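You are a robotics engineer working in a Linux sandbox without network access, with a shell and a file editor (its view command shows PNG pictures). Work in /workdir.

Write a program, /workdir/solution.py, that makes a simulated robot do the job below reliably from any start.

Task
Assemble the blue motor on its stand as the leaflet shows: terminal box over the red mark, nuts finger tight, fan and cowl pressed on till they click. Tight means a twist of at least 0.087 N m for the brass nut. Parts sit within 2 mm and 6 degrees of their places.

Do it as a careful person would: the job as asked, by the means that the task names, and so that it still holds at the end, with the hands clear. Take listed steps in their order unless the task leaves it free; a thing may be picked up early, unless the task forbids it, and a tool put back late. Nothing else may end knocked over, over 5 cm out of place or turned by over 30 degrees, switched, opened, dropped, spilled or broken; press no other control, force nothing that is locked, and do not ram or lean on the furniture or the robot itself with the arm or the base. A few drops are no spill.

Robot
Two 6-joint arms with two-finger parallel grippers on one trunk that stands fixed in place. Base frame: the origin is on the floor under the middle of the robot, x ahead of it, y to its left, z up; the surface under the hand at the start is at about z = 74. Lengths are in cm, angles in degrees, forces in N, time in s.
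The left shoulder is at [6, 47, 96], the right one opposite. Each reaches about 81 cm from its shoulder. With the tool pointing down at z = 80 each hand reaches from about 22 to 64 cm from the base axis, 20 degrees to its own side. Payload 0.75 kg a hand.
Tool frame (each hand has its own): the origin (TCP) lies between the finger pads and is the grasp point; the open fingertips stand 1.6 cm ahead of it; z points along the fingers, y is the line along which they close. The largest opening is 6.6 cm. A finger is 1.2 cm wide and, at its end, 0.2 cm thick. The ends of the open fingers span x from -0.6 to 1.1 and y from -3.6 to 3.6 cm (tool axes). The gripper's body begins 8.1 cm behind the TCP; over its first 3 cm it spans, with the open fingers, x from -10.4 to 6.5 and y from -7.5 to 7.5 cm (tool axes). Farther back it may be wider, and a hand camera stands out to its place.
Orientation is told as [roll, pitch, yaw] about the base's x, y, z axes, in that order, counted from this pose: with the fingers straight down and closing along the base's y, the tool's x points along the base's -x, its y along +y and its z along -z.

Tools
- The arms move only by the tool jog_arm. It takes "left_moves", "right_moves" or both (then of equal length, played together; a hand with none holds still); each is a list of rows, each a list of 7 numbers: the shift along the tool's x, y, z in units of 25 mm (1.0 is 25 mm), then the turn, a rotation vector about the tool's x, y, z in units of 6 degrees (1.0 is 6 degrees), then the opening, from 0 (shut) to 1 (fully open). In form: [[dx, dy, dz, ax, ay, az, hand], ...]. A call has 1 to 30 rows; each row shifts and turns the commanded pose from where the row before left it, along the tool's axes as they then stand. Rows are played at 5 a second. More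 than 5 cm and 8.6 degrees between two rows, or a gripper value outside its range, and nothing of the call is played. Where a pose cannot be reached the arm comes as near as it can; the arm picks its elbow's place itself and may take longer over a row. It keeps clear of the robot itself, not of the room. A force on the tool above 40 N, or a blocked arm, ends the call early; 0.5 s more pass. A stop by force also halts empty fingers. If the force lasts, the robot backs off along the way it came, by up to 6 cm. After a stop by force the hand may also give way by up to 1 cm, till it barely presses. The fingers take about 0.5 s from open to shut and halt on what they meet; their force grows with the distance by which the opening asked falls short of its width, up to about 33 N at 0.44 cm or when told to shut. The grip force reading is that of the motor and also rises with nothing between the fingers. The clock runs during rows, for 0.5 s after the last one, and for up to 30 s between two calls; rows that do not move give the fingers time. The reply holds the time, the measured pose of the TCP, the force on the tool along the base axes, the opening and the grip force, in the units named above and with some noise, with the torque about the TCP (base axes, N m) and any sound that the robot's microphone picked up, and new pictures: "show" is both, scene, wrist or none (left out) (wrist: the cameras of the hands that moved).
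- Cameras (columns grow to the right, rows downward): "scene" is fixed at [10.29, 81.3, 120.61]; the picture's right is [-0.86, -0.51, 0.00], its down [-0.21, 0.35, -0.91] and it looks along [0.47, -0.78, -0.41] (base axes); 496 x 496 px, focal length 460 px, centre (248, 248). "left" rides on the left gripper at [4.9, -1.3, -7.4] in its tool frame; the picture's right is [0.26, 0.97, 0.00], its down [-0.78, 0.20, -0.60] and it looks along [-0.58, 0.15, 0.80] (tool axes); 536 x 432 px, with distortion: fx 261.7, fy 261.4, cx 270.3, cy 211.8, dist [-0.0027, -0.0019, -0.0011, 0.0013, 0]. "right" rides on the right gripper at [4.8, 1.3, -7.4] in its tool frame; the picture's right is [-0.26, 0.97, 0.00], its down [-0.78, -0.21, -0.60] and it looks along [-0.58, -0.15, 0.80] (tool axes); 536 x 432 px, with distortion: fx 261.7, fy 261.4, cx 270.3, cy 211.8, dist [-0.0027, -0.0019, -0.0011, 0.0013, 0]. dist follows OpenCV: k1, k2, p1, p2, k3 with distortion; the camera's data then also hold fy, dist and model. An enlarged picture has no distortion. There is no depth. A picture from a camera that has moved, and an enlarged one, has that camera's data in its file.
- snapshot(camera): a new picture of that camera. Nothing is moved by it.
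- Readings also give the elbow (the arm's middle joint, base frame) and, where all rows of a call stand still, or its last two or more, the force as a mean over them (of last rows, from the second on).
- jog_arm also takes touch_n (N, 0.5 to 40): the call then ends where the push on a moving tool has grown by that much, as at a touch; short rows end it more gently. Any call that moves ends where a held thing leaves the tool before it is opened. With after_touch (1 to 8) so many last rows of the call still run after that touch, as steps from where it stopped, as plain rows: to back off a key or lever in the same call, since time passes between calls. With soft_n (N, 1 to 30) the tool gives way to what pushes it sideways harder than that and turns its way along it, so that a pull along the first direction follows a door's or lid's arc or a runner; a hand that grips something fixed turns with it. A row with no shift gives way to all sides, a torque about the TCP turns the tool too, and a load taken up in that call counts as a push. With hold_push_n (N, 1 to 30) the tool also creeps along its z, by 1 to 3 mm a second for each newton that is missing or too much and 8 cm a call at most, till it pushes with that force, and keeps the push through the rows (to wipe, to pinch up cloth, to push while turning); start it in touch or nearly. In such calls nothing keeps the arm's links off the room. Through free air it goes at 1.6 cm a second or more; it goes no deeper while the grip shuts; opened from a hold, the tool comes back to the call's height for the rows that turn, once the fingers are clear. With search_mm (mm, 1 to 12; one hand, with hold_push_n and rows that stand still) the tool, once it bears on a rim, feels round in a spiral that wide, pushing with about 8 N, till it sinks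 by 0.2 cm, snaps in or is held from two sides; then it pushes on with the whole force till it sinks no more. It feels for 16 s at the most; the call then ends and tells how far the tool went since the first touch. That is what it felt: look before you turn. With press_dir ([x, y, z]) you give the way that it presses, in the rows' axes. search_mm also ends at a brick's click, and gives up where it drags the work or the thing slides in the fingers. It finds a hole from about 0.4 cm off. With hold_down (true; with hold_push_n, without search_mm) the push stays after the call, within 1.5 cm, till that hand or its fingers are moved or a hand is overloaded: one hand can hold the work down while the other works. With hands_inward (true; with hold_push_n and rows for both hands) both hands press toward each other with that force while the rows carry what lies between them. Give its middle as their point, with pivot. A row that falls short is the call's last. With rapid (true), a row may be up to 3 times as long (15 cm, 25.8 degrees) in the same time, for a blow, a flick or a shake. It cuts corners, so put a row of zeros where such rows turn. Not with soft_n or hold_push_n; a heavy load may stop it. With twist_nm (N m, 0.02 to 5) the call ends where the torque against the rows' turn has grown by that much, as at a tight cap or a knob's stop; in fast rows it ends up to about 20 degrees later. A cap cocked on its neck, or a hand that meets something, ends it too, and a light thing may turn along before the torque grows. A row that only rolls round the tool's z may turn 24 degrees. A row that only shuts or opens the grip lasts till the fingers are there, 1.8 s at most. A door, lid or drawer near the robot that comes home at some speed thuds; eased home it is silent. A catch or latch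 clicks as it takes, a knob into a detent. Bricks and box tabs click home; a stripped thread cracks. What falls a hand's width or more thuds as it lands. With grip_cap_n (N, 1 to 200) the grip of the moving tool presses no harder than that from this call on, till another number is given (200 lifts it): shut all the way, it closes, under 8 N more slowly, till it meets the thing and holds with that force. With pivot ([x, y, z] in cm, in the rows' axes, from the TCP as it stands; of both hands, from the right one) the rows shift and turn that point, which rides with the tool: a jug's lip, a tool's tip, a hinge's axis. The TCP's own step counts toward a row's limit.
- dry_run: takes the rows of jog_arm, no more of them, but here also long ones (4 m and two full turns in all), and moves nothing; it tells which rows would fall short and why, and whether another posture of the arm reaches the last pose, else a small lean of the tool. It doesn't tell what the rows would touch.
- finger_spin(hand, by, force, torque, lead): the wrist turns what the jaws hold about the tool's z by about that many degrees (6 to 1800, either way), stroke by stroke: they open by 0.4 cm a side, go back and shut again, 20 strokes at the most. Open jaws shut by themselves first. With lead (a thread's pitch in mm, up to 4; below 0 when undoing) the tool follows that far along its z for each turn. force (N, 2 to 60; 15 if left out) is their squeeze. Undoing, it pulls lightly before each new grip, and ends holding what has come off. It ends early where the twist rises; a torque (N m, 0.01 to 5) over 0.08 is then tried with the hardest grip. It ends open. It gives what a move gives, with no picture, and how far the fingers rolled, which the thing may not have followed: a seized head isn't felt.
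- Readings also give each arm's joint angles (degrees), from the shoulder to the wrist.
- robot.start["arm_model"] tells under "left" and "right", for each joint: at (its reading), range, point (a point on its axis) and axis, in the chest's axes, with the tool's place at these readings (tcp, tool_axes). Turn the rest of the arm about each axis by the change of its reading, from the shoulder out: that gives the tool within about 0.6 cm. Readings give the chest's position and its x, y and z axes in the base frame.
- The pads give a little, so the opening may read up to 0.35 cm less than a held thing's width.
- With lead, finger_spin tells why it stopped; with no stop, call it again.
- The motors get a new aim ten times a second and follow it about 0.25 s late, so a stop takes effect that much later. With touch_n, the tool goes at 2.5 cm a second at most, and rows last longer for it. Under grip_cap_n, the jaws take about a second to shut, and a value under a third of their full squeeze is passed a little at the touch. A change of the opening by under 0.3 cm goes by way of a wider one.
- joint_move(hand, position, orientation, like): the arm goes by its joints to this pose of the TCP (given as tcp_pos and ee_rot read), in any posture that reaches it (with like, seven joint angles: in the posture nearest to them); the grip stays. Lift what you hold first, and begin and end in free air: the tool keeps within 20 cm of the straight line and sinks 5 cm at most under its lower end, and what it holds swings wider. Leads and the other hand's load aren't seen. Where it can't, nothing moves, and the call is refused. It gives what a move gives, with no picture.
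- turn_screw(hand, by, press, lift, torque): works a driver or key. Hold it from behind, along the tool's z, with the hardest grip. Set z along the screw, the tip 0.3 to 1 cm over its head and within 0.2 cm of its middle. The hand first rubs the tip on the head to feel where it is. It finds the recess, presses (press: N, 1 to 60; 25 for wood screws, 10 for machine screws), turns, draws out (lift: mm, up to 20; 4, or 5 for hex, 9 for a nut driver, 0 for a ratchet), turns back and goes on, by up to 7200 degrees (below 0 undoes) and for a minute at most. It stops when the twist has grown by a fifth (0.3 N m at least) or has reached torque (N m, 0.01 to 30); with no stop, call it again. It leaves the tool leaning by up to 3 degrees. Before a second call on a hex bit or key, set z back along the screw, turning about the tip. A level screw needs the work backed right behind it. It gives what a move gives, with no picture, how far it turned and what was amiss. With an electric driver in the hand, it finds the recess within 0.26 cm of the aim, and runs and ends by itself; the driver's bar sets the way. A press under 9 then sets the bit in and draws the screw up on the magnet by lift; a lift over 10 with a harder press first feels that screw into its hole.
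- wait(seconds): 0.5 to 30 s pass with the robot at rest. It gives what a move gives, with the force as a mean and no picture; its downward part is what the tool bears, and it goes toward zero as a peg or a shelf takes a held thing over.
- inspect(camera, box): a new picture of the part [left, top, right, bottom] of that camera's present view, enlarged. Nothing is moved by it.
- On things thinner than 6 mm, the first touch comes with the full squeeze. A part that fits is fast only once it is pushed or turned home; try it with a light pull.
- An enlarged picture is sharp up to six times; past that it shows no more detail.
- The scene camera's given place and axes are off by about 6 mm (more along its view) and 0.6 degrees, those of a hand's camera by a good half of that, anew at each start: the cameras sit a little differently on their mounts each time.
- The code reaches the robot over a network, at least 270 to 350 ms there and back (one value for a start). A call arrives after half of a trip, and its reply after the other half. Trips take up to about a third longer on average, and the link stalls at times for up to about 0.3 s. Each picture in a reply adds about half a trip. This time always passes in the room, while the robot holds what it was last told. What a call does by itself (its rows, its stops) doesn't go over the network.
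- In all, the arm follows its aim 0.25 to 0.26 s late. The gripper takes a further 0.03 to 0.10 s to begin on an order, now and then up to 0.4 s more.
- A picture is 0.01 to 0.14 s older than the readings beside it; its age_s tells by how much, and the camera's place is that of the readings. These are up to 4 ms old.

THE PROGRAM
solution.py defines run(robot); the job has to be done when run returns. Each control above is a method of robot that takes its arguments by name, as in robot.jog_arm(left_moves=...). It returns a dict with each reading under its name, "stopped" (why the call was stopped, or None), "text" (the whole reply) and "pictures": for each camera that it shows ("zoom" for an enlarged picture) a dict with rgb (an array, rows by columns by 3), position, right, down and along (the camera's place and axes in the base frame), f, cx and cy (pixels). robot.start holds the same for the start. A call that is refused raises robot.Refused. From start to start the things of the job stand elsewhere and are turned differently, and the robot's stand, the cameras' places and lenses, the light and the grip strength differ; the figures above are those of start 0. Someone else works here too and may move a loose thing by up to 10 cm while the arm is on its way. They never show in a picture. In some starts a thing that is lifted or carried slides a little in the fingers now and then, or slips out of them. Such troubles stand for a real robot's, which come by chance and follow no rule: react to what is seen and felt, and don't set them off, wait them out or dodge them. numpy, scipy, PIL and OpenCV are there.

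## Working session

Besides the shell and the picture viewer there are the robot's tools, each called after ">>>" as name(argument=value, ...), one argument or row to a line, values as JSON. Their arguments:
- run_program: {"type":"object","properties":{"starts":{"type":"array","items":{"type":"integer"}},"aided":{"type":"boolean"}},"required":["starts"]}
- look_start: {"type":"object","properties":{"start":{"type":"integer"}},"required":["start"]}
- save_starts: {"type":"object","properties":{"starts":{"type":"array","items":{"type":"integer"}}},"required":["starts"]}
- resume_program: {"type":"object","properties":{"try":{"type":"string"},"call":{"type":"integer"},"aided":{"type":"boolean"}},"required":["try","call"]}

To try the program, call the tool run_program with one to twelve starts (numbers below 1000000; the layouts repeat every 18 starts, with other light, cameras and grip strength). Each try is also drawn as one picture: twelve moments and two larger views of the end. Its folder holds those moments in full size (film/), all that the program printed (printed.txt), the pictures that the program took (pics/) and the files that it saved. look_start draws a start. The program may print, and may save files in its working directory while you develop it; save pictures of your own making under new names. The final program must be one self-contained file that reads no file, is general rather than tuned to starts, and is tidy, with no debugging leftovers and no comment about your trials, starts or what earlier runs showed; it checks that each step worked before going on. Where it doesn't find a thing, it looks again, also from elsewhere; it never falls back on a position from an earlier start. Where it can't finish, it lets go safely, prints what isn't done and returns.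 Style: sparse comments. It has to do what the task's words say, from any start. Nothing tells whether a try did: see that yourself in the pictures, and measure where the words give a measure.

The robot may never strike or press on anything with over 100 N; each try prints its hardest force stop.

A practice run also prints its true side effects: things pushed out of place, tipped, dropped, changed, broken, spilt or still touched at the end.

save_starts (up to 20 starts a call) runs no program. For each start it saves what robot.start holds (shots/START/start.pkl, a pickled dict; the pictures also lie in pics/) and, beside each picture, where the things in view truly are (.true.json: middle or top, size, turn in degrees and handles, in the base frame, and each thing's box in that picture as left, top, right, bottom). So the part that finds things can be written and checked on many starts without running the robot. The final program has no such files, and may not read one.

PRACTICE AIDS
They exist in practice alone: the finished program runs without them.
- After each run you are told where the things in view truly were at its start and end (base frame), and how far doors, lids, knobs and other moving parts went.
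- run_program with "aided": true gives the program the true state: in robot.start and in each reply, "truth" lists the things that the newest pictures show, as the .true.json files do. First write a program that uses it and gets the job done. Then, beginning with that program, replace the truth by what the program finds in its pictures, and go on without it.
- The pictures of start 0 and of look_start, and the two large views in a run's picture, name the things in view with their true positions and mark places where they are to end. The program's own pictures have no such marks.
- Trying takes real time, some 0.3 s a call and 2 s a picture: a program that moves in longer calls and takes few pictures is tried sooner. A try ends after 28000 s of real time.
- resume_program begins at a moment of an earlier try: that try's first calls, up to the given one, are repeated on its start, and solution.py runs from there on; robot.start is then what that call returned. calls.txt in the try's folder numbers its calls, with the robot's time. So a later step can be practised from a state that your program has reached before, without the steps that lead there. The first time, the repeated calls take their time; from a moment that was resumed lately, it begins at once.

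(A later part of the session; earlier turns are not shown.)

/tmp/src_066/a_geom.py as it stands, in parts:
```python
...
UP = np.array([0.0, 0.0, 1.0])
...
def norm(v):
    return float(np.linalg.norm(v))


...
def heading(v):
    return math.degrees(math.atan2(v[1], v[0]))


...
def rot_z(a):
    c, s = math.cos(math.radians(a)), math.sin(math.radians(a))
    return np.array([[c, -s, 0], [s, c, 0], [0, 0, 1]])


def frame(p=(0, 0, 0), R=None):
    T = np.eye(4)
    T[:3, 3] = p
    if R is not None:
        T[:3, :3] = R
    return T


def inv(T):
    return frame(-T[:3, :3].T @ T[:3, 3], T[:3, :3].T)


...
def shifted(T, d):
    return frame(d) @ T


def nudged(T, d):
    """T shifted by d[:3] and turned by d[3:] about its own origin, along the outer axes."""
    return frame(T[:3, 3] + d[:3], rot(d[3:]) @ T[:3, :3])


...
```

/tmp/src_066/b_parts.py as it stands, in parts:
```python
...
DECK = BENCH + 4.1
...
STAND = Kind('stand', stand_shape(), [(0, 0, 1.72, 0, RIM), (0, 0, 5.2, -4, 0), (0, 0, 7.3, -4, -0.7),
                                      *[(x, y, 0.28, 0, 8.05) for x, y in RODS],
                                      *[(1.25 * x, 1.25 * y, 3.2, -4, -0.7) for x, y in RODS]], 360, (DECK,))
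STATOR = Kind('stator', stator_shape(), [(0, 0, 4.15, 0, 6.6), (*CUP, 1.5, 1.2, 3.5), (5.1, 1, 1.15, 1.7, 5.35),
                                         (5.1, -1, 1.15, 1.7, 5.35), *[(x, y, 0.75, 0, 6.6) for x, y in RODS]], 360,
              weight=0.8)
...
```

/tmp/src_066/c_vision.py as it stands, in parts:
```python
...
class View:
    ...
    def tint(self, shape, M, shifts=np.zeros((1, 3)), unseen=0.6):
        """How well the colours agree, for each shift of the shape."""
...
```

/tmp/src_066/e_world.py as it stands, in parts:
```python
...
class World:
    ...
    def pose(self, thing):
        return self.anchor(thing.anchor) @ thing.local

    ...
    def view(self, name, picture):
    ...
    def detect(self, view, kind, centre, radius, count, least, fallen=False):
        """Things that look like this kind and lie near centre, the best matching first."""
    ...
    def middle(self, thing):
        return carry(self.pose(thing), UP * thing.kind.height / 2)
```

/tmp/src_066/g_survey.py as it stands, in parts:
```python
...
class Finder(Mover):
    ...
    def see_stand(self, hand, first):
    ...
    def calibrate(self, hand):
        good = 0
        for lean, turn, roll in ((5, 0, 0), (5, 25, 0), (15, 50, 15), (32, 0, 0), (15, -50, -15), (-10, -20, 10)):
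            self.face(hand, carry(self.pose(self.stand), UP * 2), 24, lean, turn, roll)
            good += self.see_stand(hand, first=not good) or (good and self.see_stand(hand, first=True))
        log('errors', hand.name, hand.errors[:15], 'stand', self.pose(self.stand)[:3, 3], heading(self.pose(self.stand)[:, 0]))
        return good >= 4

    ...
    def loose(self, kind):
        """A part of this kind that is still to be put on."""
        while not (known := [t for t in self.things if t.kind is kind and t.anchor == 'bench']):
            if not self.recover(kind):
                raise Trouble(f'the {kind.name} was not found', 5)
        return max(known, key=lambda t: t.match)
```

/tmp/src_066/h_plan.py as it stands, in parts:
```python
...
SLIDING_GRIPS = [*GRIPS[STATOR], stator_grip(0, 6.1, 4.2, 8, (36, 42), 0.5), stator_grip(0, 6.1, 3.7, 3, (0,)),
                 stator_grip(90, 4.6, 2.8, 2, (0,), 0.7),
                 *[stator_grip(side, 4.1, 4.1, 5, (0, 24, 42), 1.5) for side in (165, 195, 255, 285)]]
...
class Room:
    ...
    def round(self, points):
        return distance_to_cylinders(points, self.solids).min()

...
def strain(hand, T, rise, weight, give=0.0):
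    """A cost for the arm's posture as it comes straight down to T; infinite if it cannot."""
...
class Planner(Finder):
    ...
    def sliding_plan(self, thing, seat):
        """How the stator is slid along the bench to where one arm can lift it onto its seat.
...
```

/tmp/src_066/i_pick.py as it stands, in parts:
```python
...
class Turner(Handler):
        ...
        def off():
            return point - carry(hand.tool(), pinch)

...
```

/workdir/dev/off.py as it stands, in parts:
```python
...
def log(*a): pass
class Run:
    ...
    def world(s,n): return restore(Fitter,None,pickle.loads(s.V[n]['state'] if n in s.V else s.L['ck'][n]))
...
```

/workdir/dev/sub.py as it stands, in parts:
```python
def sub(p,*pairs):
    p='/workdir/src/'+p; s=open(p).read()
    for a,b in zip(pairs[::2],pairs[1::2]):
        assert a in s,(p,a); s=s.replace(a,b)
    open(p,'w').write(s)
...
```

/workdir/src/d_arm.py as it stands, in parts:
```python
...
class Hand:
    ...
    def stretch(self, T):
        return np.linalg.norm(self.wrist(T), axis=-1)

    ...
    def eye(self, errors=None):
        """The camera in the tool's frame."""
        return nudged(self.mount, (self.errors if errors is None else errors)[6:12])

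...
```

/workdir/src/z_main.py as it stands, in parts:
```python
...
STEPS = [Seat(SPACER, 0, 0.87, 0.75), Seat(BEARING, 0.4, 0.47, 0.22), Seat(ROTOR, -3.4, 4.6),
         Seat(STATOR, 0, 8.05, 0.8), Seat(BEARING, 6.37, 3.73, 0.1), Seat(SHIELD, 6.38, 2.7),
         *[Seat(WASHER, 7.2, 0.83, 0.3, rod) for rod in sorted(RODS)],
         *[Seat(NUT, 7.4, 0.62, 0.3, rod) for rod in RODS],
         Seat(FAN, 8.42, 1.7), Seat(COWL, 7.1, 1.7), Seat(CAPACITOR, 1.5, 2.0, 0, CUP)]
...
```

```bash
cd /workdir; nproc; for d in runs/067_*; do echo $d $(ls -tr --time-style=+%H:%M -l $d/pics | sed -n '2p;$p' | awk '{print $6}'); done; sed -n 1,72p src/g_survey.py; sed -n 264,340p src/h_plan.py; ls runs/067_start307/pics | head -24
```

```text
2
runs/067_start301 00:00 00:00
runs/067_start302 00:00 00:00
runs/067_start303 00:00 00:00
runs/067_start304 00:00 00:00
runs/067_start305 00:00 00:00
runs/067_start306 00:00 00:00
runs/067_start307 00:00 00:00
runs/067_start309 00:00 00:00
runs/067_start313 00:00 00:00
runs/067_start316 00:00 00:00
runs/067_start317 00:00 00:00
runs/067_start318 00:00 00:00


# ---------------------------------------------------------------- finding things

class Finder(Mover):
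    """Calibrates the arms on the stand and finds the parts."""

    def see_fingers(self, hand):
        """Learns how the camera sits on the hand from where it shows the fingertips."""
        view, best = self.look(hand.name, carry(hand.tool(), [0.3, 0, 0.8]), 4.5), (0.62, None)
        view.free[:] = 1
        for depth, order in product(np.linspace(-1.6, 1.6, 9), (1, -1)):
            fingers, start = self.fingers(hand)[::order], np.zeros(len(self.x))
            start[SLOT[hand.name]][6:9] = depth * hand.mount[:3, 2]
            accept = self.fit(view, fingers, search=0.9, start=start)
            match = min(finger.match for finger in fingers)
            best = (match, accept) if match > best[0] else best
        log('fingers', hand.name, best[0])
        if best[1]:
            best[1]()
        return best[1] is not None

    def stand_sightings(self):
        """Likely poses of the stand, from one picture after another."""
        middle = np.array([48.0, 3.0, DECK])
        for thing in self.detect(self.look('scene', middle, 22), STAND, middle, 24, 2, 0.4):
            yield thing.local
        for y in (10, -10, 28, -28):
            spot = middle * [1, 0, 1] + [0, y, 0]
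            hand = self.nearest_hand(spot)
            self.face(hand, spot, 30)
            for thing in self.detect(self.look(hand.name), STAND, spot, 20, 2, 0.35):
                yield thing.local

    def see_stand(self, hand, first):
        view = self.look(hand.name, carry(self.pose(self.stand), UP * 2), 11 if first else 9)
        best, guesses = (0.42, None), [(0, 0), (4, 0), (-4, 0), (0, 4), (0, -4), (3, 3), (3, -3), (-3, 3), (-3, -3)]
        for twist, roll in guesses if first else guesses[:1]:
            start = np.zeros(len(self.x))
            start[SLOT[hand.name]][[3, 5]] = twist, roll
            accept = self.fit(view, self.motor(), search=3.5 if first else 0.8, start=start)
            if self.stand.match > best[0]:
                best = (self.stand.match, accept)
        log('stand', hand.name, best[0], self.stand.match)
        if best[1]:
            best[1]()
        return best[1] is not None

    def calibrate(self, hand):
        good = 0
        for lean, turn, roll in ((5, 0, 0), (5, 25, 0), (15, 50, 15), (32, 0, 0), (15, -50, -15), (-10, -20, 10)):
            self.face(hand, carry(self.pose(self.stand), UP * 2), 24, lean, turn, roll)
            good += self.see_stand(hand, first=not good) or (good and self.see_stand(hand, first=True))
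        log('errors', hand.name, hand.errors[:15], 'stand', self.pose(self.stand)[:3, 3], heading(self.pose(self.stand)[:, 0]))
        return good >= 4

    def find_stand(self):
        for hand in self.hands.values():
            for y in (30, 20, 40):
                if self.see_fingers(hand):
                    break
                self.face(hand, np.array([45, -y * hand.side, BENCH]), 34)
        x, cov = self.x.copy(), self.cov.copy()
        for pose in self.stand_sightings():
            self.stand_guess = frame([*pose[:2, 3], DECK], rot_z(heading(pose[:, 0])))
            if all(self.calibrate(hand) for hand in self.hands.values()):
                return
            self.x[:], self.cov = x, cov.copy()
        raise Trouble('the stand was not found')

    def lacking(self, kind):
        return NEEDED[kind] - sum(thing.kind is kind for thing in self.things)

    def sliding_plan(self, thing, seat):
        """How the stator is slid along the bench to where one arm can lift it onto its seat.

        Returns the legs as (plan, poses) and the light things that lie in its way.
        """
        start, (low, _), stand = self.pose(thing), self.bench, self.pose(self.stand)[:3, 3]
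        first = np.minimum(np.ceil((low + [5.5, 7] - start[:2, 3]) / 2), 0).astype(int)
        last = np.maximum((stand[:2] + [5, 14] - start[:2, 3]) // 2, 0).astype(int)
        size = (*(last - first + 1), 24)
        cells = np.array([nudged(start, np.r_[2 * (first + (i, j)), 0, 0, 0, 15 * k]) for i, j, k in np.ndindex(size)])
        cells, home, reserve = cells.reshape(*size, 4, 4), (*map(int, -first), 0), np.ones(size)
        reserve[home] = 0

        def clearance(solids):
            return np.min([(np.linalg.norm((cells @ [x, y, 0, 1])[..., None, :2] - solids[:, :2], axis=-1) -
                            solids[:, 2] - radius).min(-1) for x, y, radius, _, _ in thing.kind.bulk], axis=0)

        light = {t: clearance(self.solids([t])) for t in self.things if t.kind in (SHIELD, COWL, CAPACITOR, FAN)}
        others = [self.stand] + [t for t in self.things if t is not thing and t not in light]
        fixed = clearance(np.r_[self.solids(others), np.reshape(self.trays, (-1, 5))])
        toll = np.where(fixed < min(1, fixed[home]), math.inf, 0.1 + 0.1 * np.maximum(2.5 - fixed, 0))
        for clear in light.values():
            toll += 0.5 * (clear < min(1.2, clear[home])) + 0.05 * np.clip(2.5 - clear, 0, 2)
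        tall = np.concatenate([carry(self.pose(t), t.kind.cloud) for t in self.motor()])
        tall = tall[tall[:, 2] > DECK + 3][::5]

        holds, there = [], Room(self, stand, thing)
        for hand, grip in ((hand, grip) for hand in self.hands.values() for grip in SLIDING_GRIPS):
            for grasp in grip.grasps:
                tools = cells @ grasp
                cost = strain(hand, tools, 3, 0.3) + toll
                near = (cost < math.inf) & (np.linalg.norm(tools[..., :2, 3] - stand[:2], axis=-1) < 21)
                cost[near] += np.where(distance_to_body(tools[near], tall) < 1.5, math.inf, 0)
                lift, goal = np.full(size, math.inf), None
                if grip in GRIPS[STATOR]:
                    seating, turn = self.best_turn(hand, seat, grasp, grip.width + 0.2, there)
                    goal = self.seat_pose(seat, turn, seat.entry + 2.3)
                    seating += max(hand.moment(goal @ grasp, STATOR.weight) - STRENGTH - 15, 0) / 2
                    easy = hand.lifts(tools, Thing(STATOR, hand.name, inv(grasp)), 2 * reserve)
                    high = hand.inverse(tools)[..., 1] < hand.inverse(goal @ grasp)[1] - 2 - 1.5 * reserve
                    awkward = 0.7 * ~easy + np.maximum(4 - fixed, 0) / 4
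                    lift = np.where(easy | high, cost + grip.cost + seating + awkward, math.inf)
                holds.append((Plan(grip.cost, hand, grip, grasp, seat), cost, lift, goal))

        moves = [(i, j, 0, math.hypot(i, j)) for i in (-1, 0, 1) for j in (-1, 0, 1) if i or j]
        moves += [(0, 0, 1, 1), (0, 0, -1, 1)]
        queue, came = [(0.0, ('rest', 0, home), None)], {}
        while queue:
            spent, state, before = heapq.heappop(queue)
            if state in came:
                continue
            came[state] = before
            mode, n, cell = state
            if mode == 'lift':
                plan, _, _, goal = holds[n]
                if self.can_haul(plan.hand, thing, plan.grasp, cells[cell], goal):
                    break
                continue
            if mode == 'rest':
                ways = [(extra, (kind, m, cell)) for m, (plan, cost, lift, _) in enumerate(holds)
                        for extra, kind in ((2 + plan.cost + cost[cell] / 2, 'slide'), (lift[cell], 'lift'))]
            else:
                ways = [(0, ('rest', 0, cell))]
                for i, j, k, length in moves:
                    to = (cell[0] + i, cell[1] + j, (cell[2] + k) % 24)
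                    if 0 <= to[0] < size[0] and 0 <= to[1] < size[1]:
                        ways.append((length * (toll[to] + 0.01 * holds[n][1][to]), ('slide', n, to)))
            for extra, after in ways:
                if extra < math.inf and after not in came:
                    heapq.heappush(queue, (spent + float(extra), after, state))
        else:
            raise Trouble('the stator cannot be brought within reach', 3)
        legs, passed = [], []
        while state:
            mode, n, cell = state
            if mode != 'rest':
000_left.json
000_left.png
000_right.json
000_right.png
000_scene.json
000_scene.png
001_zoom.json
001_zoom.png
002_zoom.json
002_zoom.png
003_zoom.json
003_zoom.png
009_left.json
009_left.png
012_zoom.json
012_zoom.png
014_zoom.json
014_zoom.png
017_zoom.json
017_zoom.png
019_zoom.json
019_zoom.png
022_zoom.json
022_zoom.png
```

View /workdir/runs/067_start307/film.png

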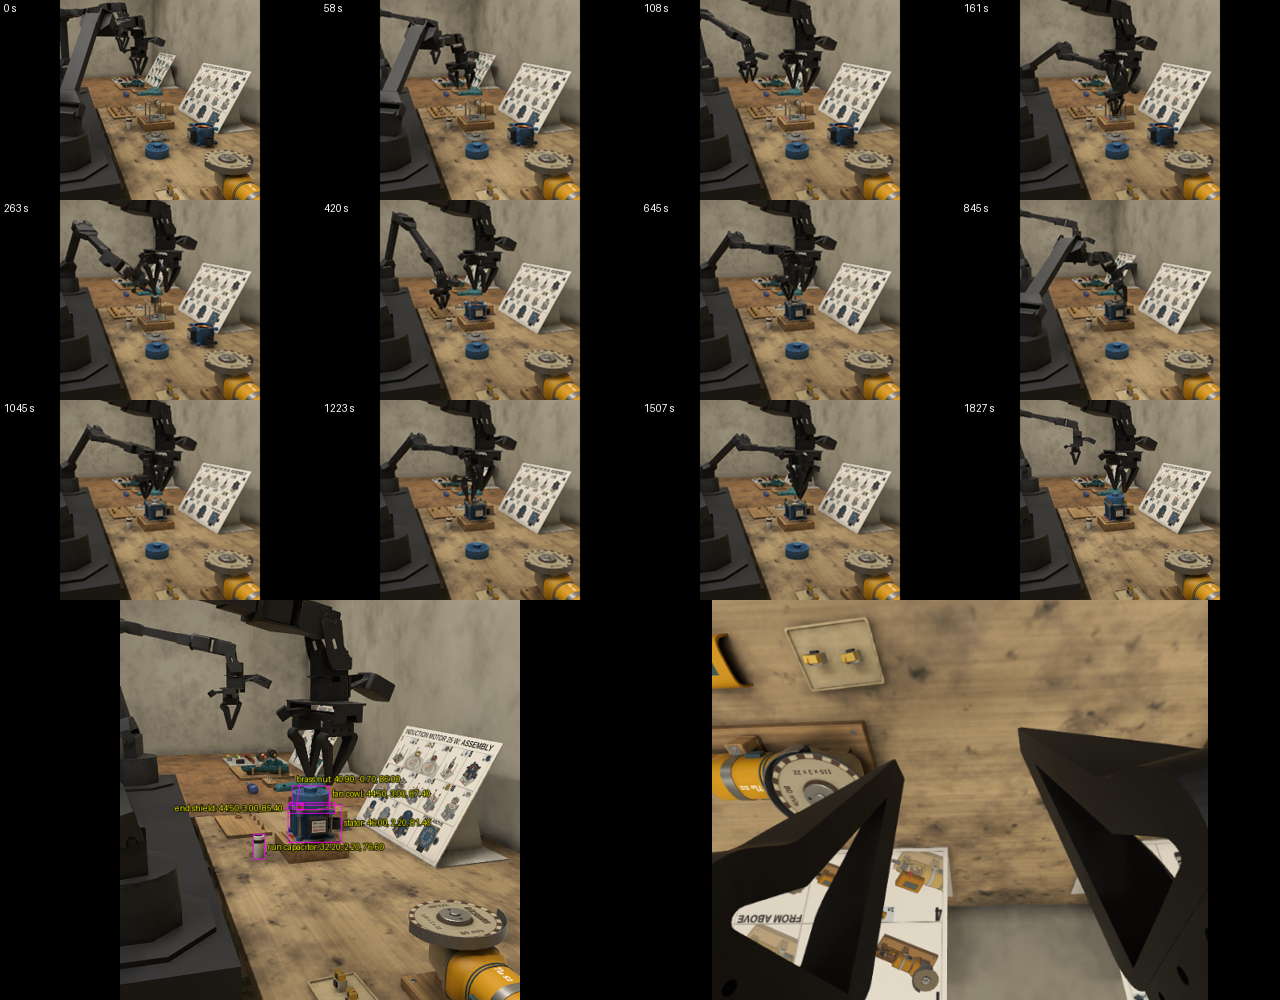

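```bash
cd /workdir; grep -n -i "def stand_shape" -A16 src/*.py | cut -c1-170; grep -n "^STAND" -A2 src/*.py; grep -n "stand_guess" src/*.py | cut -c1-170; grep -n "class View" -A45 src/c*.py | cut -d- -f3- | cut -c1-150 | head -62; grep -n "def look" -A16 src/*.py | cut -d- -f3-; sed -n 340,352p src/h_plan.py; sed -n 246,263p src/h_plan.py; grep -n "SLIDING_GRIPS" -B1 -A3 src/h_plan.py | head -20;  grep -n "def longest_stretch" -A4 src/*.py; cat dev/x31.py; ls runs/063_start247 | head -8; grep -h "CK step 16" runs/063*/log.txt | cut -c1-70
```

```text
src/b_parts.py:13:def stand_shape():
src/b_parts.py-14-    """Origin in the middle of the base plate's top; x points to the red mark."""
src/b_parts.py-15-    s = Shape(0.3).box(-7, 7, -7, 7, -4.1, -0.7, (0.2, 0.3, 0.5))
src/b_parts.py-16-    s.box(-5.52, 5.52, -5.52, 5.52, -0.7, -0.22, (0, 0, 0.3))
src/b_parts.py-17-    s.box(-4.7, 4.7, -4.7, 4.7, -0.3, -0.02, (0, 0, 1)).box(3.9, 4.72, -1.4, 1.4, 0, 0.02, (0, 0, 1))
src/b_parts.py-18-    s.turned([(3.6, 0), (3.6, 0.22), (3.52, 0.3, 0), (3.35, 0.3), (3.35, 0)], weight=0.5)
src/b_parts.py-19-    s.turned([(1.71, 0), (1.71, 0.86), (1.42, 0.87, 0), (1.35, 0.81), (1.33, 0, 0), (0.6, 0), (0, 0)])
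src/b_parts.py-20-    for x, y in RODS:
src/b_parts.py-21-        s.turned([(0.273, 0), (0.273, 7.95, 0), (0.2, 8.025), (0, 8.025)], (x, y))
src/b_parts.py-22-        s.turned([(0.36, -0.7, 0), (0.36, -0.63), (0, -0.63)], (6.2 * np.sign(x), 6.2 * np.sign(y)))
src/b_parts.py-23-    return s.paint('red', 0.1, 0.06, (4.3, 0.7)).paint('red', 0.1, 0.06, (4.3, -0.7)).paint('grey', 2.6, 0.05)
src/b_parts.py-24-
src/b_parts.py-25-
src/b_parts.py-26-def rod_ends_shape():
src/b_parts.py-27-    s = Shape(0.04)
src/b_parts.py-28-    for at in RODS:
src/b_parts.py-29-        s.turned([(0.273, 7.2, 0), (0.273, 7.95, 0.3), (0.2, 8.025, 0.5), (0, 8.025)], at, 1.5)
src/b_parts.py:158:STAND = Kind('stand', stand_shape(), [(0, 0, 1.72, 0, RIM), (0, 0, 5.2, -4, 0), (0, 0, 7.3, -4, -0.7),
src/b_parts.py-159-                                      *[(x, y, 0.28, 0, 8.05) for x, y in RODS],
src/b_parts.py-160-                                      *[(1.25 * x, 1.25 * y, 3.2, -4, -0.7) for x, y in RODS]], 360, (DECK,))
src/e_world.py:19:        self.stand_guess = np.eye(4)
src/e_world.py:30:            return nudged(self.stand_guess, x[SLOT[name]])
src/g_survey.py:65:            self.stand_guess = frame([*pose[:2, 3], DECK], rot_z(heading(pose[:, 0])))
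5:class View:










1], cv2.CV_32FC1)




1])














 1 - margin)).all(-1)
 1)



 local[:, :2] / local[:, 2:] * tangents[:, 2:]
t[:, 1], t[:, 0]])



reach - 1, reach + 2)




src/e_world.py:79:    def look(self, name, point=None, radius=None):
        """A new picture, enlarged round a point if one is given."""
        if point is None:
            return self.view(name, self.robot.snapshot(camera=name)['pictures'][name])
        f, centre, size, pose = self.lenses[name]
        if name in self.hands:
            pose = self.hands[name].tool() @ self.hands[name].eye()
        local = carry(inv(pose), point)
        scale = f / max(local[2], 1)
        half = size * np.clip(radius * scale / size[1], 1 / 12, 0.49)
        middle = np.clip(centre + local[:2] * scale, half, size - half)
        box = [int(round(v)) for v in (*(middle - half), *(middle + half))]
        return self.view(name, self.robot.inspect(camera=name, box=box)['pictures']['zoom'])

    def fit(self, view, things, learn=True, search=0.0, start=None):
        """Draws the things' edges onto those of the picture and leaves on each how well it then matches.

            if mode != 'rest':
                passed.insert(0, cell)
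            elif passed:
                legs, passed = [(plan, passed)] + legs, []
            plan, state = holds[n][0], came[state]
        in_way = [t for t, clear in light.items()
                  if any(clear[cell] < min(1.2, clear[home]) for _, passed in legs for cell in passed)]
        return [(plan, [cells[cell] for cell in passed]) for plan, passed in legs], in_way

    def solids(self, things):
        return np.concatenate([upright_cylinders(t.kind, self.pose(t)) for t in things] + [np.zeros((0, 5))])

    def can_haul(self, hand, thing, grasp, pose, goal):
        """Whether a heavy thing gets from pose to goal, clear of all else, with what the shoulder can lift."""
        load = Thing(thing.kind, hand.name, inv(grasp))
        try:
            up, onward = route(hand, pose @ grasp, goal @ grasp, load)
        except Trouble:
            return False
        poses = np.array(hand.spared([pose @ grasp] + up + onward, load))
        solids = self.solids([self.stand] + [t for t in self.things if t is not thing and t.kind.span > 2])
        clear = [distance_to_cylinders(carry(T @ load.local, thing.kind.cloud), solids).min() for T in poses[:len(up)]]
        lifts = hand.inverse(poses)[:, 1]
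        return (min(clear) > min(1.5, clear[0] - 0.1) and norm(poses[-1] - onward[-1]) < 0.01
                and hand.reaches(poses, longest_stretch(thing.kind.weight) + 0.6).all()
                and (hand.lifts(poses[-1], load) or lifts.min() < lifts[-1] - 1.5))
49-                     Grip((0, 0, 4.3), 2.5, 3.5, 0.5, leans=range(45, 70, 5), cost=1)]}
50:SLIDING_GRIPS = [*GRIPS[STATOR], stator_grip(0, 6.1, 4.2, 8, (36, 42), 0.5), stator_grip(0, 6.1, 3.7, 3, (0,)),
51-                 stator_grip(90, 4.6, 2.8, 2, (0,), 0.7),
52-                 *[stator_grip(side, 4.1, 4.1, 5, (0, 24, 42), 1.5) for side in (165, 195, 255, 285)]]
53-
--
291-        holds, there = [], Room(self, stand, thing)
292:        for hand, grip in ((hand, grip) for hand in self.hands.values() for grip in SLIDING_GRIPS):
293-            for grasp in grip.grasps:
294-                tools = cells @ grasp
295-                cost = strain(hand, tools, 3, 0.3) + toll
src/d_arm.py:32:def longest_stretch(weight):
src/d_arm.py-33-    """How far the wrist may be from the shoulder; a straighter arm would stop on its own friction."""
src/d_arm.py-34-    return 59.3 - 1.2 * weight
src/d_arm.py-35-
src/d_arm.py-36-
def experiment(robot, w):
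    del STEPS[w.done + 1:]
    try: w.finish()
    finally: w.leave()
calls.txt
film
film.png
log.pkl
log.txt
moves.txt
pics
printed.txt
962 === CK step 16 capacitor real 2955 cpu 127 clock 1778.60
1079 === CK step 16 capacitor real 3165 cpu 130 clock 1927.80
1075 === CK step 16 capacitor real 3167 cpu 134 clock 1967.10
1030 === CK step 16 capacitor real 2975 cpu 124 clock 1848.90
1078 === CK step 16 capacitor real 3227 cpu 150 clock 2029.60
1080 === CK step 16 capacitor real 2926 cpu 127 clock 1887.20
1004 === CK step 16 capacitor real 3077 cpu 142 clock 1923.10
1097 === CK step 16 capacitor real 3293 cpu 135 clock 2063.80
1004 === CK step 16 capacitor real 2910 cpu 146 clock 1824.80
1007 === CK step 16 capacitor real 2972 cpu 143 clock 1834.70
1466 === CK step 16 capacitor real 4104 cpu 167 clock 2748.10
1636 === CK step 16 capacitor real 4371 cpu 208 clock 2963.30
```

```bash
cd /workdir; for d in runs/05[3-9]_* runs/06[23]_*; do n=${d##*start}; n=${n%%_*}; if [ $((n % 18)) = 11 ] && [ -f $d/log.txt ]; then echo $d; grep -h "legs\|step 3 " $d/log.txt | head -3 | cut -c1-200; ls $d | grep -i "pkl" | head -12 | tr '\n' ' '; fi; done 2>/dev/null; grep -l "sliding_plan" dev/*.py | tail -3; f=$(ls -t $(grep -l "sliding_plan" dev/*.py) | head -1); cat $f | head -50
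```

```text
runs/053_start101
164 === CK step 3 stator real 339 cpu 44 clock 289.80
164 legs [('right', array([34.64,  4.42]), 160), ('left', array([34.64,  4.42]), 160)] ['end shield']
172 === CK step 3 stator real 359 cpu 48 clock 310.30
log.pkl runs/057_start209
417 === CK step 3 stator real 664 cpu 42 clock 729.30
417 legs [('right', array([34.65,  4.53]), 175), ('left', array([34.65,  4.53]), 175)] ['end shield']
440 legs [('right', array([34.65,  4.53]), 175), ('left', array([34.65,  4.53]), 175)] []
log.pkl runs/062_start245
164 === CK step 3 stator real 272 cpu 31 clock 274.90
164 legs [('right', array([34.66,  4.42]), 160), ('left', array([34.66,  4.42]), 160)] ['end shield']
186 legs [('right', array([34.66,  6.42]), 175), ('left', array([34.66,  6.42]), 175)] []
log.pkl dev/t21.py
dev/t63.py
dev/x9.py
exec(open('/workdir/dev/off.py').read())
R=Run('052_start88'); w=R.world(max(R.L['ck']))
def draw(w,paths=(),extra=(),name='/tmp/a.png'):
    S=8; im=np.full((60*S,100*S,3),255,np.uint8)
    P=lambda x,y:(int((55-y)*S),int((80-x)*S))
    for T in paths:
        for c in upright_cylinders(STATOR,T): cv2.circle(im,P(*c[:2]),int(c[2]*S),(255,180,180),1)
    for t in [w.stand]+w.things:
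        for c in upright_cylinders(t.kind,w.pose(t)): cv2.circle(im,P(*c[:2]),int(c[2]*S),(0,0,0),1)
        if t.kind.span>2: cv2.putText(im,t.kind.name,P(*w.middle(t)[:2]),0,0.4,(0,0,255))
    for c in w.trays: cv2.circle(im,P(*c[:2]),int(c[2]*S),(0,150,0),1)
    cv2.rectangle(im,P(*w.bench[0]),P(*w.bench[1]),(150,150,150),1)
    for h in w.hands.values():
        for r in (56,66,76): cv2.circle(im,P(*h.shoulder[:2]),r*S,(200,200,255),1)
    for e in extra: cv2.circle(im,P(*e[:2]),3,(255,0,0),-1)
    Image.fromarray(im).save(name)
if __name__=='__main__':
    st=w.loose(STATOR); legs,inway=w.sliding_plan(st,STEPS[3]); path=[T for _,P in legs for T in P]
    av=np.concatenate([upright_cylinders(STATOR, T) for T in path]) + [0, 0, 2.2, -2, 0]
    ss=[s for s in w.stops(inway[0],av)]; print([(s[0][0].point,len(s)) for s in ss if s],len(ss))
    draw(w,path,[s[0][0].point for s in ss if s])
```

```bash
cd /workdir; for r in $(ls runs | cut -c1-3 | sort -u); do l=$(grep -h "CK step 16" runs/${r}_*/log.txt 2>/dev/null | head -1 | cut -c1-70); [ -n "$l" ] && echo $r n=$(ls -d runs/${r}_* | wc -l) $l; done; sed -n 5,50p src/c*.py | grep -n "def \|self\.[a-z_, .]* = " ; grep -n "'red'" src/*.py | cut -c1-170; grep -n "def tint" -A14 src/c*.py; cat dev/off.py | head -40
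cat > dev/t95.py <<'E'
exec(open('/workdir/dev/off.py').read())
import time
R=Run('062_start245'); w=R.world(186)
st=w.loose(STATOR); print(w.middle(st), w.pose(st)[:3,3], heading(w.pose(st)[:,0]), w.bench, w.pose(w.stand)[:3,3]); print([(t.kind.name,w.middle(t).round(1)) for t in w.things if t.kind.span>1.5])
L0=st.local.copy()
for d in ([5.2,-1.5,0,0,0,-7],[4.5,-1.5,0,0,0,-7]):
    st.local=nudged(L0,np.array(d,float)); t=time.time()
    try:
        legs,iw=w.sliding_plan(st,STEPS[3]); print(d,[(p.hand.name,p.grip.width,P[-1][:2,3].round(1)) for p,P in legs],[t.kind.name for t in iw],time.time()-t)
    except Trouble as e: print(d,e,time.time()-t)
    for h in w.hands.values():
        print(h.name, sorted((round(float(h.stretch(shifted(w.pose(st)@g,UP*3))),1),i,float(strain(h,w.pose(st)@g,3,0.3))<99) for i,grip in enumerate(SLIDING_GRIPS) for g in grip.grasps)[:5])
E
python dev/t95.py; grep -n "def stator_grip" -A8 src/h_plan.py; grep -n "STATOR:" -A2 src/h_plan.py
```

```text
048 n=12 1036 === CK step 16 capacitor real 2277 cpu 85 clock 1880.70
051 n=12 870 === CK step 16 capacitor real 2218 cpu 109 clock 1664.80
052 n=12 1044 === CK step 16 capacitor real 2620 cpu 158 clock 1903.90
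053 n=12 978 === CK step 16 capacitor real 2355 cpu 157 clock 1827.70
054 n=12 1060 === CK step 16 capacitor real 2759 cpu 121 clock 1962.10
055 n=12 1065 === CK step 16 capacitor real 2914 cpu 139 clock 2004.10
057 n=12 985 === CK step 16 capacitor real 2346 cpu 114 clock 1868.40
062 n=12 1015 === CK step 16 capacitor real 2515 cpu 137 clock 1931.60
063 n=12 962 === CK step 16 capacitor real 2955 cpu 127 clock 1778.60
4:    def __init__(self, picture):
5:        self.f, self.centre = picture['f'], np.array([picture['cx'], picture['cy']])
6:        self.rgb = np.ascontiguousarray(picture['rgb'])
13:            self.rgb = cv2.remap(self.rgb, *maps, cv2.INTER_CUBIC, borderMode=cv2.BORDER_REPLICATE)
15:        self.read = frame(picture['position'], u @ vt)
16:        self.pose = self.read
17:        self.size = np.array(self.rgb.shape[1::-1])
18:        self.free = np.ones(self.rgb.shape[:2], np.uint8)
19:        self.cache = {}
21:        self.gx = cv2.Sobel(tone, cv2.CV_32F, 1, 0, scale=0.125)
22:        self.gy = cv2.Sobel(tone, cv2.CV_32F, 0, 1, scale=0.125)
23:        self.grain = max(0.005, float(np.median(np.sqrt((self.gx[::3, ::3] ** 2 + self.gy[::3, ::3] ** 2).sum(2)))))
25:    def lens(self):
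28:    def pixels(self, local):
31:    def shows(self, uv, margin=3):
36:    def normals(self, local, tangents):
40:    def edges_across(self, uv, normals, reach):
src/b_parts.py:23:    return s.paint('red', 0.1, 0.06, (4.3, 0.7)).paint('red', 0.1, 0.06, (4.3, -0.7)).paint('grey', 2.6, 0.05)
src/b_parts.py:82:    return s.paint('red', 0.9, 0.85)
src/c_vision.py:74:                     'red': lambda: np.minimum(r - g - 0.35, r - 2 * g + b - 0.15),
93:    def tint(self, shape, M, shifts=np.zeros((1, 3)), unseen=0.6):
94-        """How well the colours agree, for each shift of the shape."""
95-        worst, counted = np.ones(len(shifts)), np.zeros(len(shifts))
96-        eye = inv(M)[:3, 3]
97-        for name, spots in shape.spots.items():
98-            spots = spots[~(shape.hides(spots, eye) | shape.hides(spots, eye - 0.45 * norm(eye) * UP))]
99-            if len(spots):
100-                uv = self.pixels(carry(M, spots) + shifts[:, None]).astype(np.float32)
101-                shown = self.shows(uv)
102-                hits = cv2.remap(self.colour(name), uv, None, cv2.INTER_LINEAR) * shown
103-                worst = np.minimum(worst, (hits.sum(1) + 0.3) / (shown.sum(1) + 0.5))
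104-                counted += shown.sum(1)
105-        return np.where(counted >= 4, worst, unseen)
106-
107-    def likeness(self, rows, M, shifts, blur):
"""offline replay helpers"""
import glob,pickle,time,os,sys
for _f in sorted(glob.glob('/workdir/src/*.py'))+['/workdir/dev/hooks.py']: exec(compile(open(_f).read(),_f,'exec'))
sys.path.insert(0,'/workdir/dev')
from ld import lab,mont,Image,picfiles
def log(*a): pass
class Run:
    def __init__(s,name):
        s.d=glob.glob('/workdir/runs/'+name)[0]; s.L=pickle.load(open(s.d+'/log.pkl','rb')); s.V={v['n']:v for v in s.L['views']}; s.F=picfiles(s.d,s.L)
    def world(s,n): return restore(Fitter,None,pickle.loads(s.V[n]['state'] if n in s.V else s.L['ck'][n]))
    def view(s,w,n):
        e=s.V[n]; st=pickle.loads(e['state'])
        for k,h in w.hands.items(): h.q,h.gap=st['hands'][k]['q'],st['hands'][k]['gap']
        f=s.F[n]; v=w.view(e['name'],dict(e['pic'],rgb=np.array(Image.open(f).convert('RGB')))); v.n=n; return v
def truth_of(s):
    import re
    blk=open('/workdir/truth_all.txt').read().split('--- ')[1:][s%18]; out=[]
    for l in blk.strip().split('\n')[1:]:
        a=[eval(t) for t in re.findall(r'\[[^\]]*\]',l)]; out.append((l.split('[')[0].strip(),np.array(a[0]),float(l.split(']')[2].split()[0])))
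    return out
class Fake: pass
def fresh(s):
    r=Fake(); r.start=pickle.load(open(f'/workdir/shots/{s}/start.pkl','rb')); return Fitter(r)
[58.64  0.41 77.24] [58.66  0.42 73.94] 84.69740572602875 (array([ 27.41, -20.16]), array([68.86, 46.84])) [49.78 13.03 78.14]
[('stator', array([58.6,  0.4, 77.2])), ('cowl', array([ 54.9, -16. ,  75.9])), ('end shield', array([ 32.9, -18.8,  75.2])), ('capacitor', array([ 45.6, -16.4,  76.6])), ('wooden block', array([58.8, 28.1, 76.6])), ('rotor', array([49.8, 13. , 81.5])), ('fan', array([65.5, 43.4, 74.9]))]
[5.2, -1.5, 0, 0, 0, -7] the stator cannot be brought within reach 1.6134183406829834
left [(60.3, 1, False), (60.3, 2, False), (61.8, 1, False), (61.8, 2, False), (63.4, 0, False)]
right [(60.4, 6, False), (64.0, 7, False), (64.7, 6, False), (65.0, 5, False), (66.5, 5, False)]
[4.5, -1.5, 0, 0, 0, -7] the stator cannot be brought within reach 1.553976058959961
left [(59.8, 1, False), (59.8, 2, False), (61.3, 1, False), (61.3, 2, False), (62.9, 0, False)]
right [(59.9, 6, False), (63.4, 7, False), (64.1, 6, False), (64.5, 5, False), (66.0, 5, False)]
26:def stator_grip(side, outer, floor, roll, leans, cost=0.0):
27-    """One finger goes into the bore, the other outside; the hand rolls outward so that the stator cannot tip."""
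28-    floor -= 0.0087 * roll * (outer - 2.1)
29-    return Grip(rot_z(side) @ [outer / 2 + 0.95, 0, floor + 0.25], outer - 1.95, floor, 0.25, (side + 90, side - 90),
30-                leans, rot_z(side) @ [0, roll, 0], ahead=0.9, slack=1.2, loose=0.9, cost=cost)
31-
32-
33-GRIPS = {SPACER: [Grip((0, 0, 0.25), 2.5, 0.05, 0.15, loose=1.5)],
34-         BEARING: [Grip((0, 0, 0.62), 2.6, 0.37, 0.22, loose=1.4)],
39:         STATOR: [stator_grip(0, 6.1, 4.2, 8, (18, 24, 30)), stator_grip(0, 6.1, 4.2, 8, (36, 42), 9)],
40-         SHIELD: [Grip((0, 0, 1.5), 3.6, 1.0, 0.45)],
41-         WASHER: [Grip((0, 0, 0.1), 1.36, -0.45, force=7),
```

```bash
cd /workdir; grep -n "give" src/h_plan.py | cut -c1-150 | tail -12; grep -n "view.pose" src/*.py | cut -c1-150 | head; grep -n "^UPPER\|^FORE\|UPPER_ARM.*=" src/d_arm.py; grep -h "CK" runs/065*/log.txt runs/064*/log.txt| cut -c1-70 | head -8
python - <<'E'
exec(open('/workdir/dev/sub.py').read())
sub('g_survey.py',"""        log('stand', hand.name, best[0], self.stand.match)
        if best[1]:
            best[1]()
""","""        log('stand', hand.name, best[0], self.stand.match)
        if best[1]:
            best[1]()
            seen = inv(view.pose) @ self.pose(self.stand)
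            self.marks += [view.tint(STAND.shape, seen @ frame(R=rot_z(90 * side)))[0] for side in range(4)]
""","""rot_z(heading(pose[:, 0])))
            if all(self.calibrate(hand) for hand in self.hands.values()):
                return
""","""rot_z(heading(pose[:, 0])))
            self.marks[:] = 0
            if all(self.calibrate(hand) for hand in self.hands.values()):
                self.stand_guess = self.stand_guess @ frame(R=rot_z(90 * self.marks.argmax()))
                return
""")
sub('e_world.py',"""        self.stand_guess = np.eye(4)
""","""        self.stand_guess = np.eye(4)
        self.marks = np.zeros(4)  # how well the red mark has shown on each side of the stand
""")
E
cat > dev/t96.py <<'E'
exec(open('/workdir/dev/off.py').read())
for name in sys.argv[1:]:
    R=Run(name); tot=np.zeros(4); k=0
    for n in sorted(R.V):
        if 6<n<33 and R.V[n]['name']!='scene':
            w=R.world(n); w.marks=np.zeros(4)
            if norm(w.stand_guess-np.eye(4))<1e-6: continue
            w.stand_guess=w.stand_guess@frame(R=rot_z(90)); v=R.view(w,n); w.look=lambda *a: v
            k+=w.see_stand(w.hands[R.V[n]['name']],False); tot+=w.marks
    w.stand_guess=w.stand_guess@frame(R=rot_z(90*tot.argmax()))
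    print(name,k,tot.round(1),round(heading(w.pose(w.stand)[:,0])),w.pose(w.stand)[:3,3].round(1))
E
python dev/t96.py 063_start237 063_start253 063_start270 063_start243 & python dev/t96.py 062_start235 062_start245 063_start262 063_start250; wait
```

```text
81:    """What stands near a spot. With some give, the hand may come a little nearer to it than is planned for."""
83:    def __init__(self, world, spot, without, give=0.0):
84:        self.give = give
98:        if body < 0.4 - self.give or (fingers := self.round(carry(T, finger_points(gap)))) < 0.05 - self.give:
103:def strain(hand, T, rise, weight, give=0.0):
109:    longest += 3.5 * give
139:        costs = strain(hand, poses, seat.entry - seat.drop + 1.5, seat.kind.weight, room.give)
src/e_world.py:76:        view.pose = self.camera(view)
src/e_world.py:173:                view.pose = self.camera(view)
src/e_world.py:182:            M = inv(view.pose) @ self.pose(stator) @ frame(R=rot_z(90 * k))
src/e_world.py:206:        rests = [T for T in rests if not edge_on(T, view.pose[:3, 3] - centre)]
src/e_world.py:211:            thing.sight = view.pose[:3, 3] - self.middle(thing)
src/g_survey.py:76:        middle, eye = self.middle(thing), view.pose[:3, 3]
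src/g_survey.py:109:            thing.sight = view.pose[:3, 3] - self.middle(thing)
src/g_survey.py:131:        M = inv(view.pose) @ stand @ frame([20, 0, BENCH - DECK])
7:FOREARM, WRIST, WIDEST, SHUT = 30.0, 19.975, 6.6, 0.03
149 === CK step 2 rotor real 0 cpu 1 clock 0
160 === CK step 2 rotor real 21 cpu 4 clock 292.80
191 === CK leg real 71 cpu 10 clock 365.60
216 === CK hover real 107 cpu 13 clock 418.60
231 === CK leg real 133 cpu 13 clock 442.80
149 === CK step 2 rotor real 121 cpu 1 clock 0
182 === CK leg real 174 cpu 5 clock 341.20
205 === CK hover real 214 cpu 9 clock 400.30
063_start237 10 [0.2 0.2 1.1 9.7] -180 [45.4 -1.7 78.1]
063_start253 11 [ 0.2  0.2  0.4 10.7] 180 [44.6  2.8 78.1]
063_start270 10 [0.2 0.4 0.2 9.7] -180 [59.7  8.2 78.1]
063_start243 10 [0.2 0.2 0.3 9.7] -180 [44.3  3.  78.1]
062_start235 11 [ 0.2  0.2  1.2 10.7] 180 [44.6  2.7 78.1]
062_start245 12 [ 0.2  0.3  0.3 11.6] 180 [49.7 13.1 78.1]
063_start262 9 [0.2 0.2 0.2 8.7] 179 [44.5 -7.4 78.1]
063_start250 10 [0.2 0.2 1.2 9.7] -179 [50.1  8.3 78.1]
```

```bash
cd /workdir; sed -n 3,9p src/d_arm.py; grep -n "def reaches" -A8 src/d_arm.py; grep -n "def stator_shape" -A26 src/b_parts.py | cut -d- -f2- ; grep -n "^STATOR" -A4 src/b_parts.py; sed -n 5,25p src/h_plan.py; sed -n 5,47p src/i_pick.py; sed -n 101,116p src/i_pick.py; grep -n "Room(" src/*.py | cut -c1-160
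cat > dev/t97.py <<'E'
exec(open('/workdir/dev/off.py').read())
import json
R=Run('063_start253'); n=[k for k in sorted(R.V) if R.V[k]['name']=='scene'][0]; w=R.world(n)
j=json.load(open('/workdir/runs/067_start307/pics/003_zoom.json'))
v=w.view('scene',dict(j,rgb=np.array(Image.open('/workdir/runs/067_start307/pics/003_zoom.png').convert('RGB'))))
m=np.array([48.0,3.0,DECK]); print([(t.local[:3,3].round(1),round(heading(t.local[:,0]))) for t in w.detect(v,STAND,m,24,2,0.4)])
E
python dev/t97.py 2>&1 | tail -3
```

```text
# ---------------------------------------------------------------- the arms

POINT_DOWN = np.diag([-1.0, 1.0, -1.0])
ELBOW = np.array([5.955, 0, 30.0])
FOREARM, WRIST, WIDEST, SHUT = 30.0, 19.975, 6.6, 0.03
TIP, END = np.array([0.3, 0, 1.4]), np.array([0.25, 0, 1.58])
DRAG = 2.5  # the upward force that the joints' friction shows while the tool sinks freely
78:    def reaches(self, T, stretch=59.6):
79-        q = self.inverse(T)
80-        return (self.stretch(T) < stretch) & (T[..., 0, 3] > 21) & ((q > JOINT_LOW) & (q < JOINT_HIGH)).all(-1)
81-
82-    def leaned_to_reach(self, T, stretch=59.9, before=None):
83-        """T, leaned about the tool's tip as far as reaching it needs, and not rolled past the last joint's end."""
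84-        axis, roll = unit(np.cross(T[:3, 3] - self.shoulder, UP)), self.inverse(T if before is None else before)[5]
85-        for lean in sorted(range(-70, 70), key=abs):
86-            leaned = nudged(T, np.r_[0, 0, 0, axis * lean])
33:def stator_shape():
    """x points to the terminal box, y to the capacitor's cup."""
    s = Shape(0.25).turned([(4.0, 0, 0.3), (4.0, 6.6), (3.64, 6.57), (3.64, 4.6, 0), (3.46, 4.6, 0), (3.46, 5.53, 0.3),
                            (3.16, 5.84, 0.5), (2.52, 5.84, 0.5), (2.22, 5.53, 0.5), (2.2, 4.7, 0), (2.1, 4.7, 0),
                            (2.1, 1.0, 0)])
    for at in RODS:
        for z in (0, 5.7):
            s.turned([(0.74, z, 0.5), (0.74, z + 0.89), (0.43, z + 0.9, 0.5), (0.365, z + 0.83), (0.36, z, 0)], at, 1.5)
    s.turned([(1.5, 1.2, 0), (1.5, 3.48), (1.31, 3.46), (1.31, 1.4, 0), (0, 1.4)], CUP)
    s.box(3.8, 6.1, -1.96, 1.96, 1.7, 5.35, (0, 0.2, 0.2))
    return s.paint('blue', 3.82, 6.65).paint('blue', 4.05, 6.1).paint('brown', 2.8, 5.9)


def shield_shape():
    s = Shape(0.25).turned([(3.6, 0, 0), (3.6, 0.22, 0), (4.24, 0.22, 0.5), (4.25, 0.775), (3.89, 0.84, 0.3),
                            (3.91, 1.11, 0.3), (3.64, 1.17, 0.6), (3.65, 0.8, 0.5), (1.82, 0.83), (1.75, 1.97),
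                            (0.61, 1.98, 2), (0.57, 1.0, 0)])
    for at in RODS:
        s.turned([(0.745, 0.25, 0.5), (0.73, 0.785), (0.44, 0.82), (0.37, 0.74, 0.5), (0.37, 0.22, 0)], at, 1.5)
    return s.paint('grey', 2.9, 0.87).paint('grey', 1.3, 2.05)


def cowl_shape():
    slots = [(r, 3.1, 0.4) for r in (3.43, 3.1, 2.79, 2.46, 2.14, 1.82)]
    s = Shape(0.25).turned([(4.2, 0.05), (4.2, 3.1), *slots, (1.49, 3.1), (1.49, 4.1), (0, 4.1)])
    return s.paint('blue', 3.8, 3.15).paint('blue', 0.9, 4.15)

161:STATOR = Kind('stator', stator_shape(), [(0, 0, 4.15, 0, 6.6), (*CUP, 1.5, 1.2, 3.5), (5.1, 1, 1.15, 1.7, 5.35),
162-                                         (5.1, -1, 1.15, 1.7, 5.35), *[(x, y, 0.75, 0, 6.6) for x, y in RODS]], 360,
163-              weight=0.8)
164-SHIELD = Kind('end shield', shield_shape(), [(0, 0, 4.2, 0, 0.8), (0, 0, 3.88, 0, 1.1), (0, 0, 1.8, 0, 2.1),
165-                                             *[(x, y, 0.72, 0.2, 0.8) for x, y in RODS]], 90, (BENCH + 0.13,))
ALL_ROUND = range(0, 360, 15)
LEANS = (0, 4, 8, 12, 16, 20, 25, 30, 35, 40, 45)


class Grip:
    """A place to pinch a part: its middle, its width, how low the fingertips may go, and how far they open round it."""

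    def __init__(self, point, width, floor, depth=0.25, yaws=ALL_ROUND, leans=LEANS, tilt=(0, 0, 0), ahead=0.0,
                 slack=0.9, loose=0.6, cost=0.0, force=200):
        self.point, self.cost, self.force = np.array(point, float), cost, force
        self.width, self.gap, self.loose = width, width + slack, width + loose
        grasps = []
        for lean, yaw in ((lean, yaw) for lean in leans for yaw in yaws):
            R = rot(tilt) @ attitude(yaw, lean)
            pad = np.array([0.3 + (0.3 * (depth < 0.5) + ahead) * math.sin(math.radians(lean)), 0, 1.58 - depth])
            T = frame(self.point - R @ pad, R)
            short = floor - carry(T, FINGER_POINTS[:6])[:, 2].min()
            grasps.append(shifted(T, UP * (short if ahead else max(0, short))))
        self.grasps = np.array(grasps)


def resting(T, kind):
    """The pose in which a part comes to rest when it is let go on the bench at T."""
    if abs(T[2, 2]) < 0.5:
        return frame([*T[:2, 3], BENCH + kind.lying], rot_z(heading(T[:, 2])) @ rot_y(90))
    return frame([*T[:2, 3], min(kind.levels)], rot_z(heading(T[:, 0])))


class Handler(Planner):
    """Picks things up, carries them and lets them down by touch."""

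    def approach(self, hand, thing, grip, grasp):
        """Brings the open fingers round a thing, looking at it on the way."""
        def target(rise):
            return shifted(self.pose(thing) @ grasp, UP * rise)

        top = carry(self.pose(thing), thing.kind.cloud)[:, 2].max()
        hover = top + 1.0 - carry(target(0), finger_points(grip.gap))[:, 2].min()
        level = max(OVERHEAD, top + 4)
        back = min(18, (target(0)[2, 3] - 1.5 - level) / target(0)[2, 2])
        lookout = target(0) @ frame(-UP * back)
        lookout = hand.leaned_to_reach(shifted(lookout, [max(0, 23 - lookout[0, 3]), 0, 0]))
        self.tried.append(target(0)[:3, :3])
        self.travel(self.use(hand), climb(hand, lookout, level, None)[-1], WIDEST)
        self.confirm(hand, thing, 1.2)
        self.travel(hand, target(max(hover, 2)), grip.gap)
        self.confirm(hand, thing, 0.5, shaded=True)
        if norm(hand.home_in(TIP, target(0), 0.17 if thing.kind.span < 2 else 0.25, 1.5)) > 0.4:
            raise Trouble(f'the fingers do not get round the {thing.kind.name}')
        if grip in GRIPS[WASHER][1:]:
            hand.sink(TIP, carry(target(-0.4), TIP), 3, True)

    def grab(self, hand, thing, grip, grasp):
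        self.approach(hand, thing, grip, grasp)
        pose = self.pose(thing)
        hand.shut(grip.force)
        log('gap', hand.gap, 'for', grip.width)
        if not grip.width - 0.36 < hand.gap < 1.05 * grip.width + 0.15:
            hand.set_gap(grip.gap)
            raise Trouble(f'the fingers missed the {thing.kind.name}')
        local = inv(hand.tool()) @ pose
        thing.anchor, thing.local = hand.name, shifted(local, [0, -carry(local, grip.point)[1], 0])
        hand.load, hand.grip, hand.taken = thing, grip, thing.local

        """Slides a thing along the bench through these poses."""
        self.grab(hand, thing, grip, grasp)
        hand.load, start, poses = None, hand.tool(), []
        held, z = inv(thing.local), start[2, 3] - 0.2
        for goal in (T @ held for T in path[1:]):
            way = gap_to(start, goal) * [1, 1, 0, 1, 1, 1]
            poses += [shifted(nudged(start, way * u), UP * (z - start[2, 3])) for u in (1 / 3, 2 / 3, 1)]
            start = goal
        hand.follow(poses)
        hand.load = thing
        self.release(hand, 'bench', resting(self.pose(thing), thing.kind))

    def let_down(self, hand, seat, height, push, steer=False):
        hand.sink(hand.load.local[:3, 3], self.seat_pose(seat, 0, height)[:3, 3], push, steer)

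    def bring(self, hand, seat):
src/h_plan.py:165:        here = Room(self, pose[:3, 3], thing, 0.2 * (pose[2, 3] > LEDGES[0] - 0.3))
src/h_plan.py:166:        there = Room(self, self.seat_pose(seat)[:3, 3], thing)
src/h_plan.py:242:            room = Room(self, stop.point, hand.load, 0.2)
src/h_plan.py:291:        holds, there = [], Room(self, stand, thing)
src/i_pick.py:77:        room, step = Room(self, T[:3, 3], thing), frame(unit((hand.shoulder - T[:3, 3]) * [1, 1, 0]))
src/i_pick.py:122:        room, stages = Room(self, mouth, thing, 0.2), [(1.1, 0.5, 0.7)]
src/i_pick.py:206:        room, strokes = Room(self, point, nut), []
src/z_main.py:149:            wanted, room = thing.kind is seat.kind, Room(self, self.seat_pose(seat)[:3, 3], thing, 0.2)
[]
```

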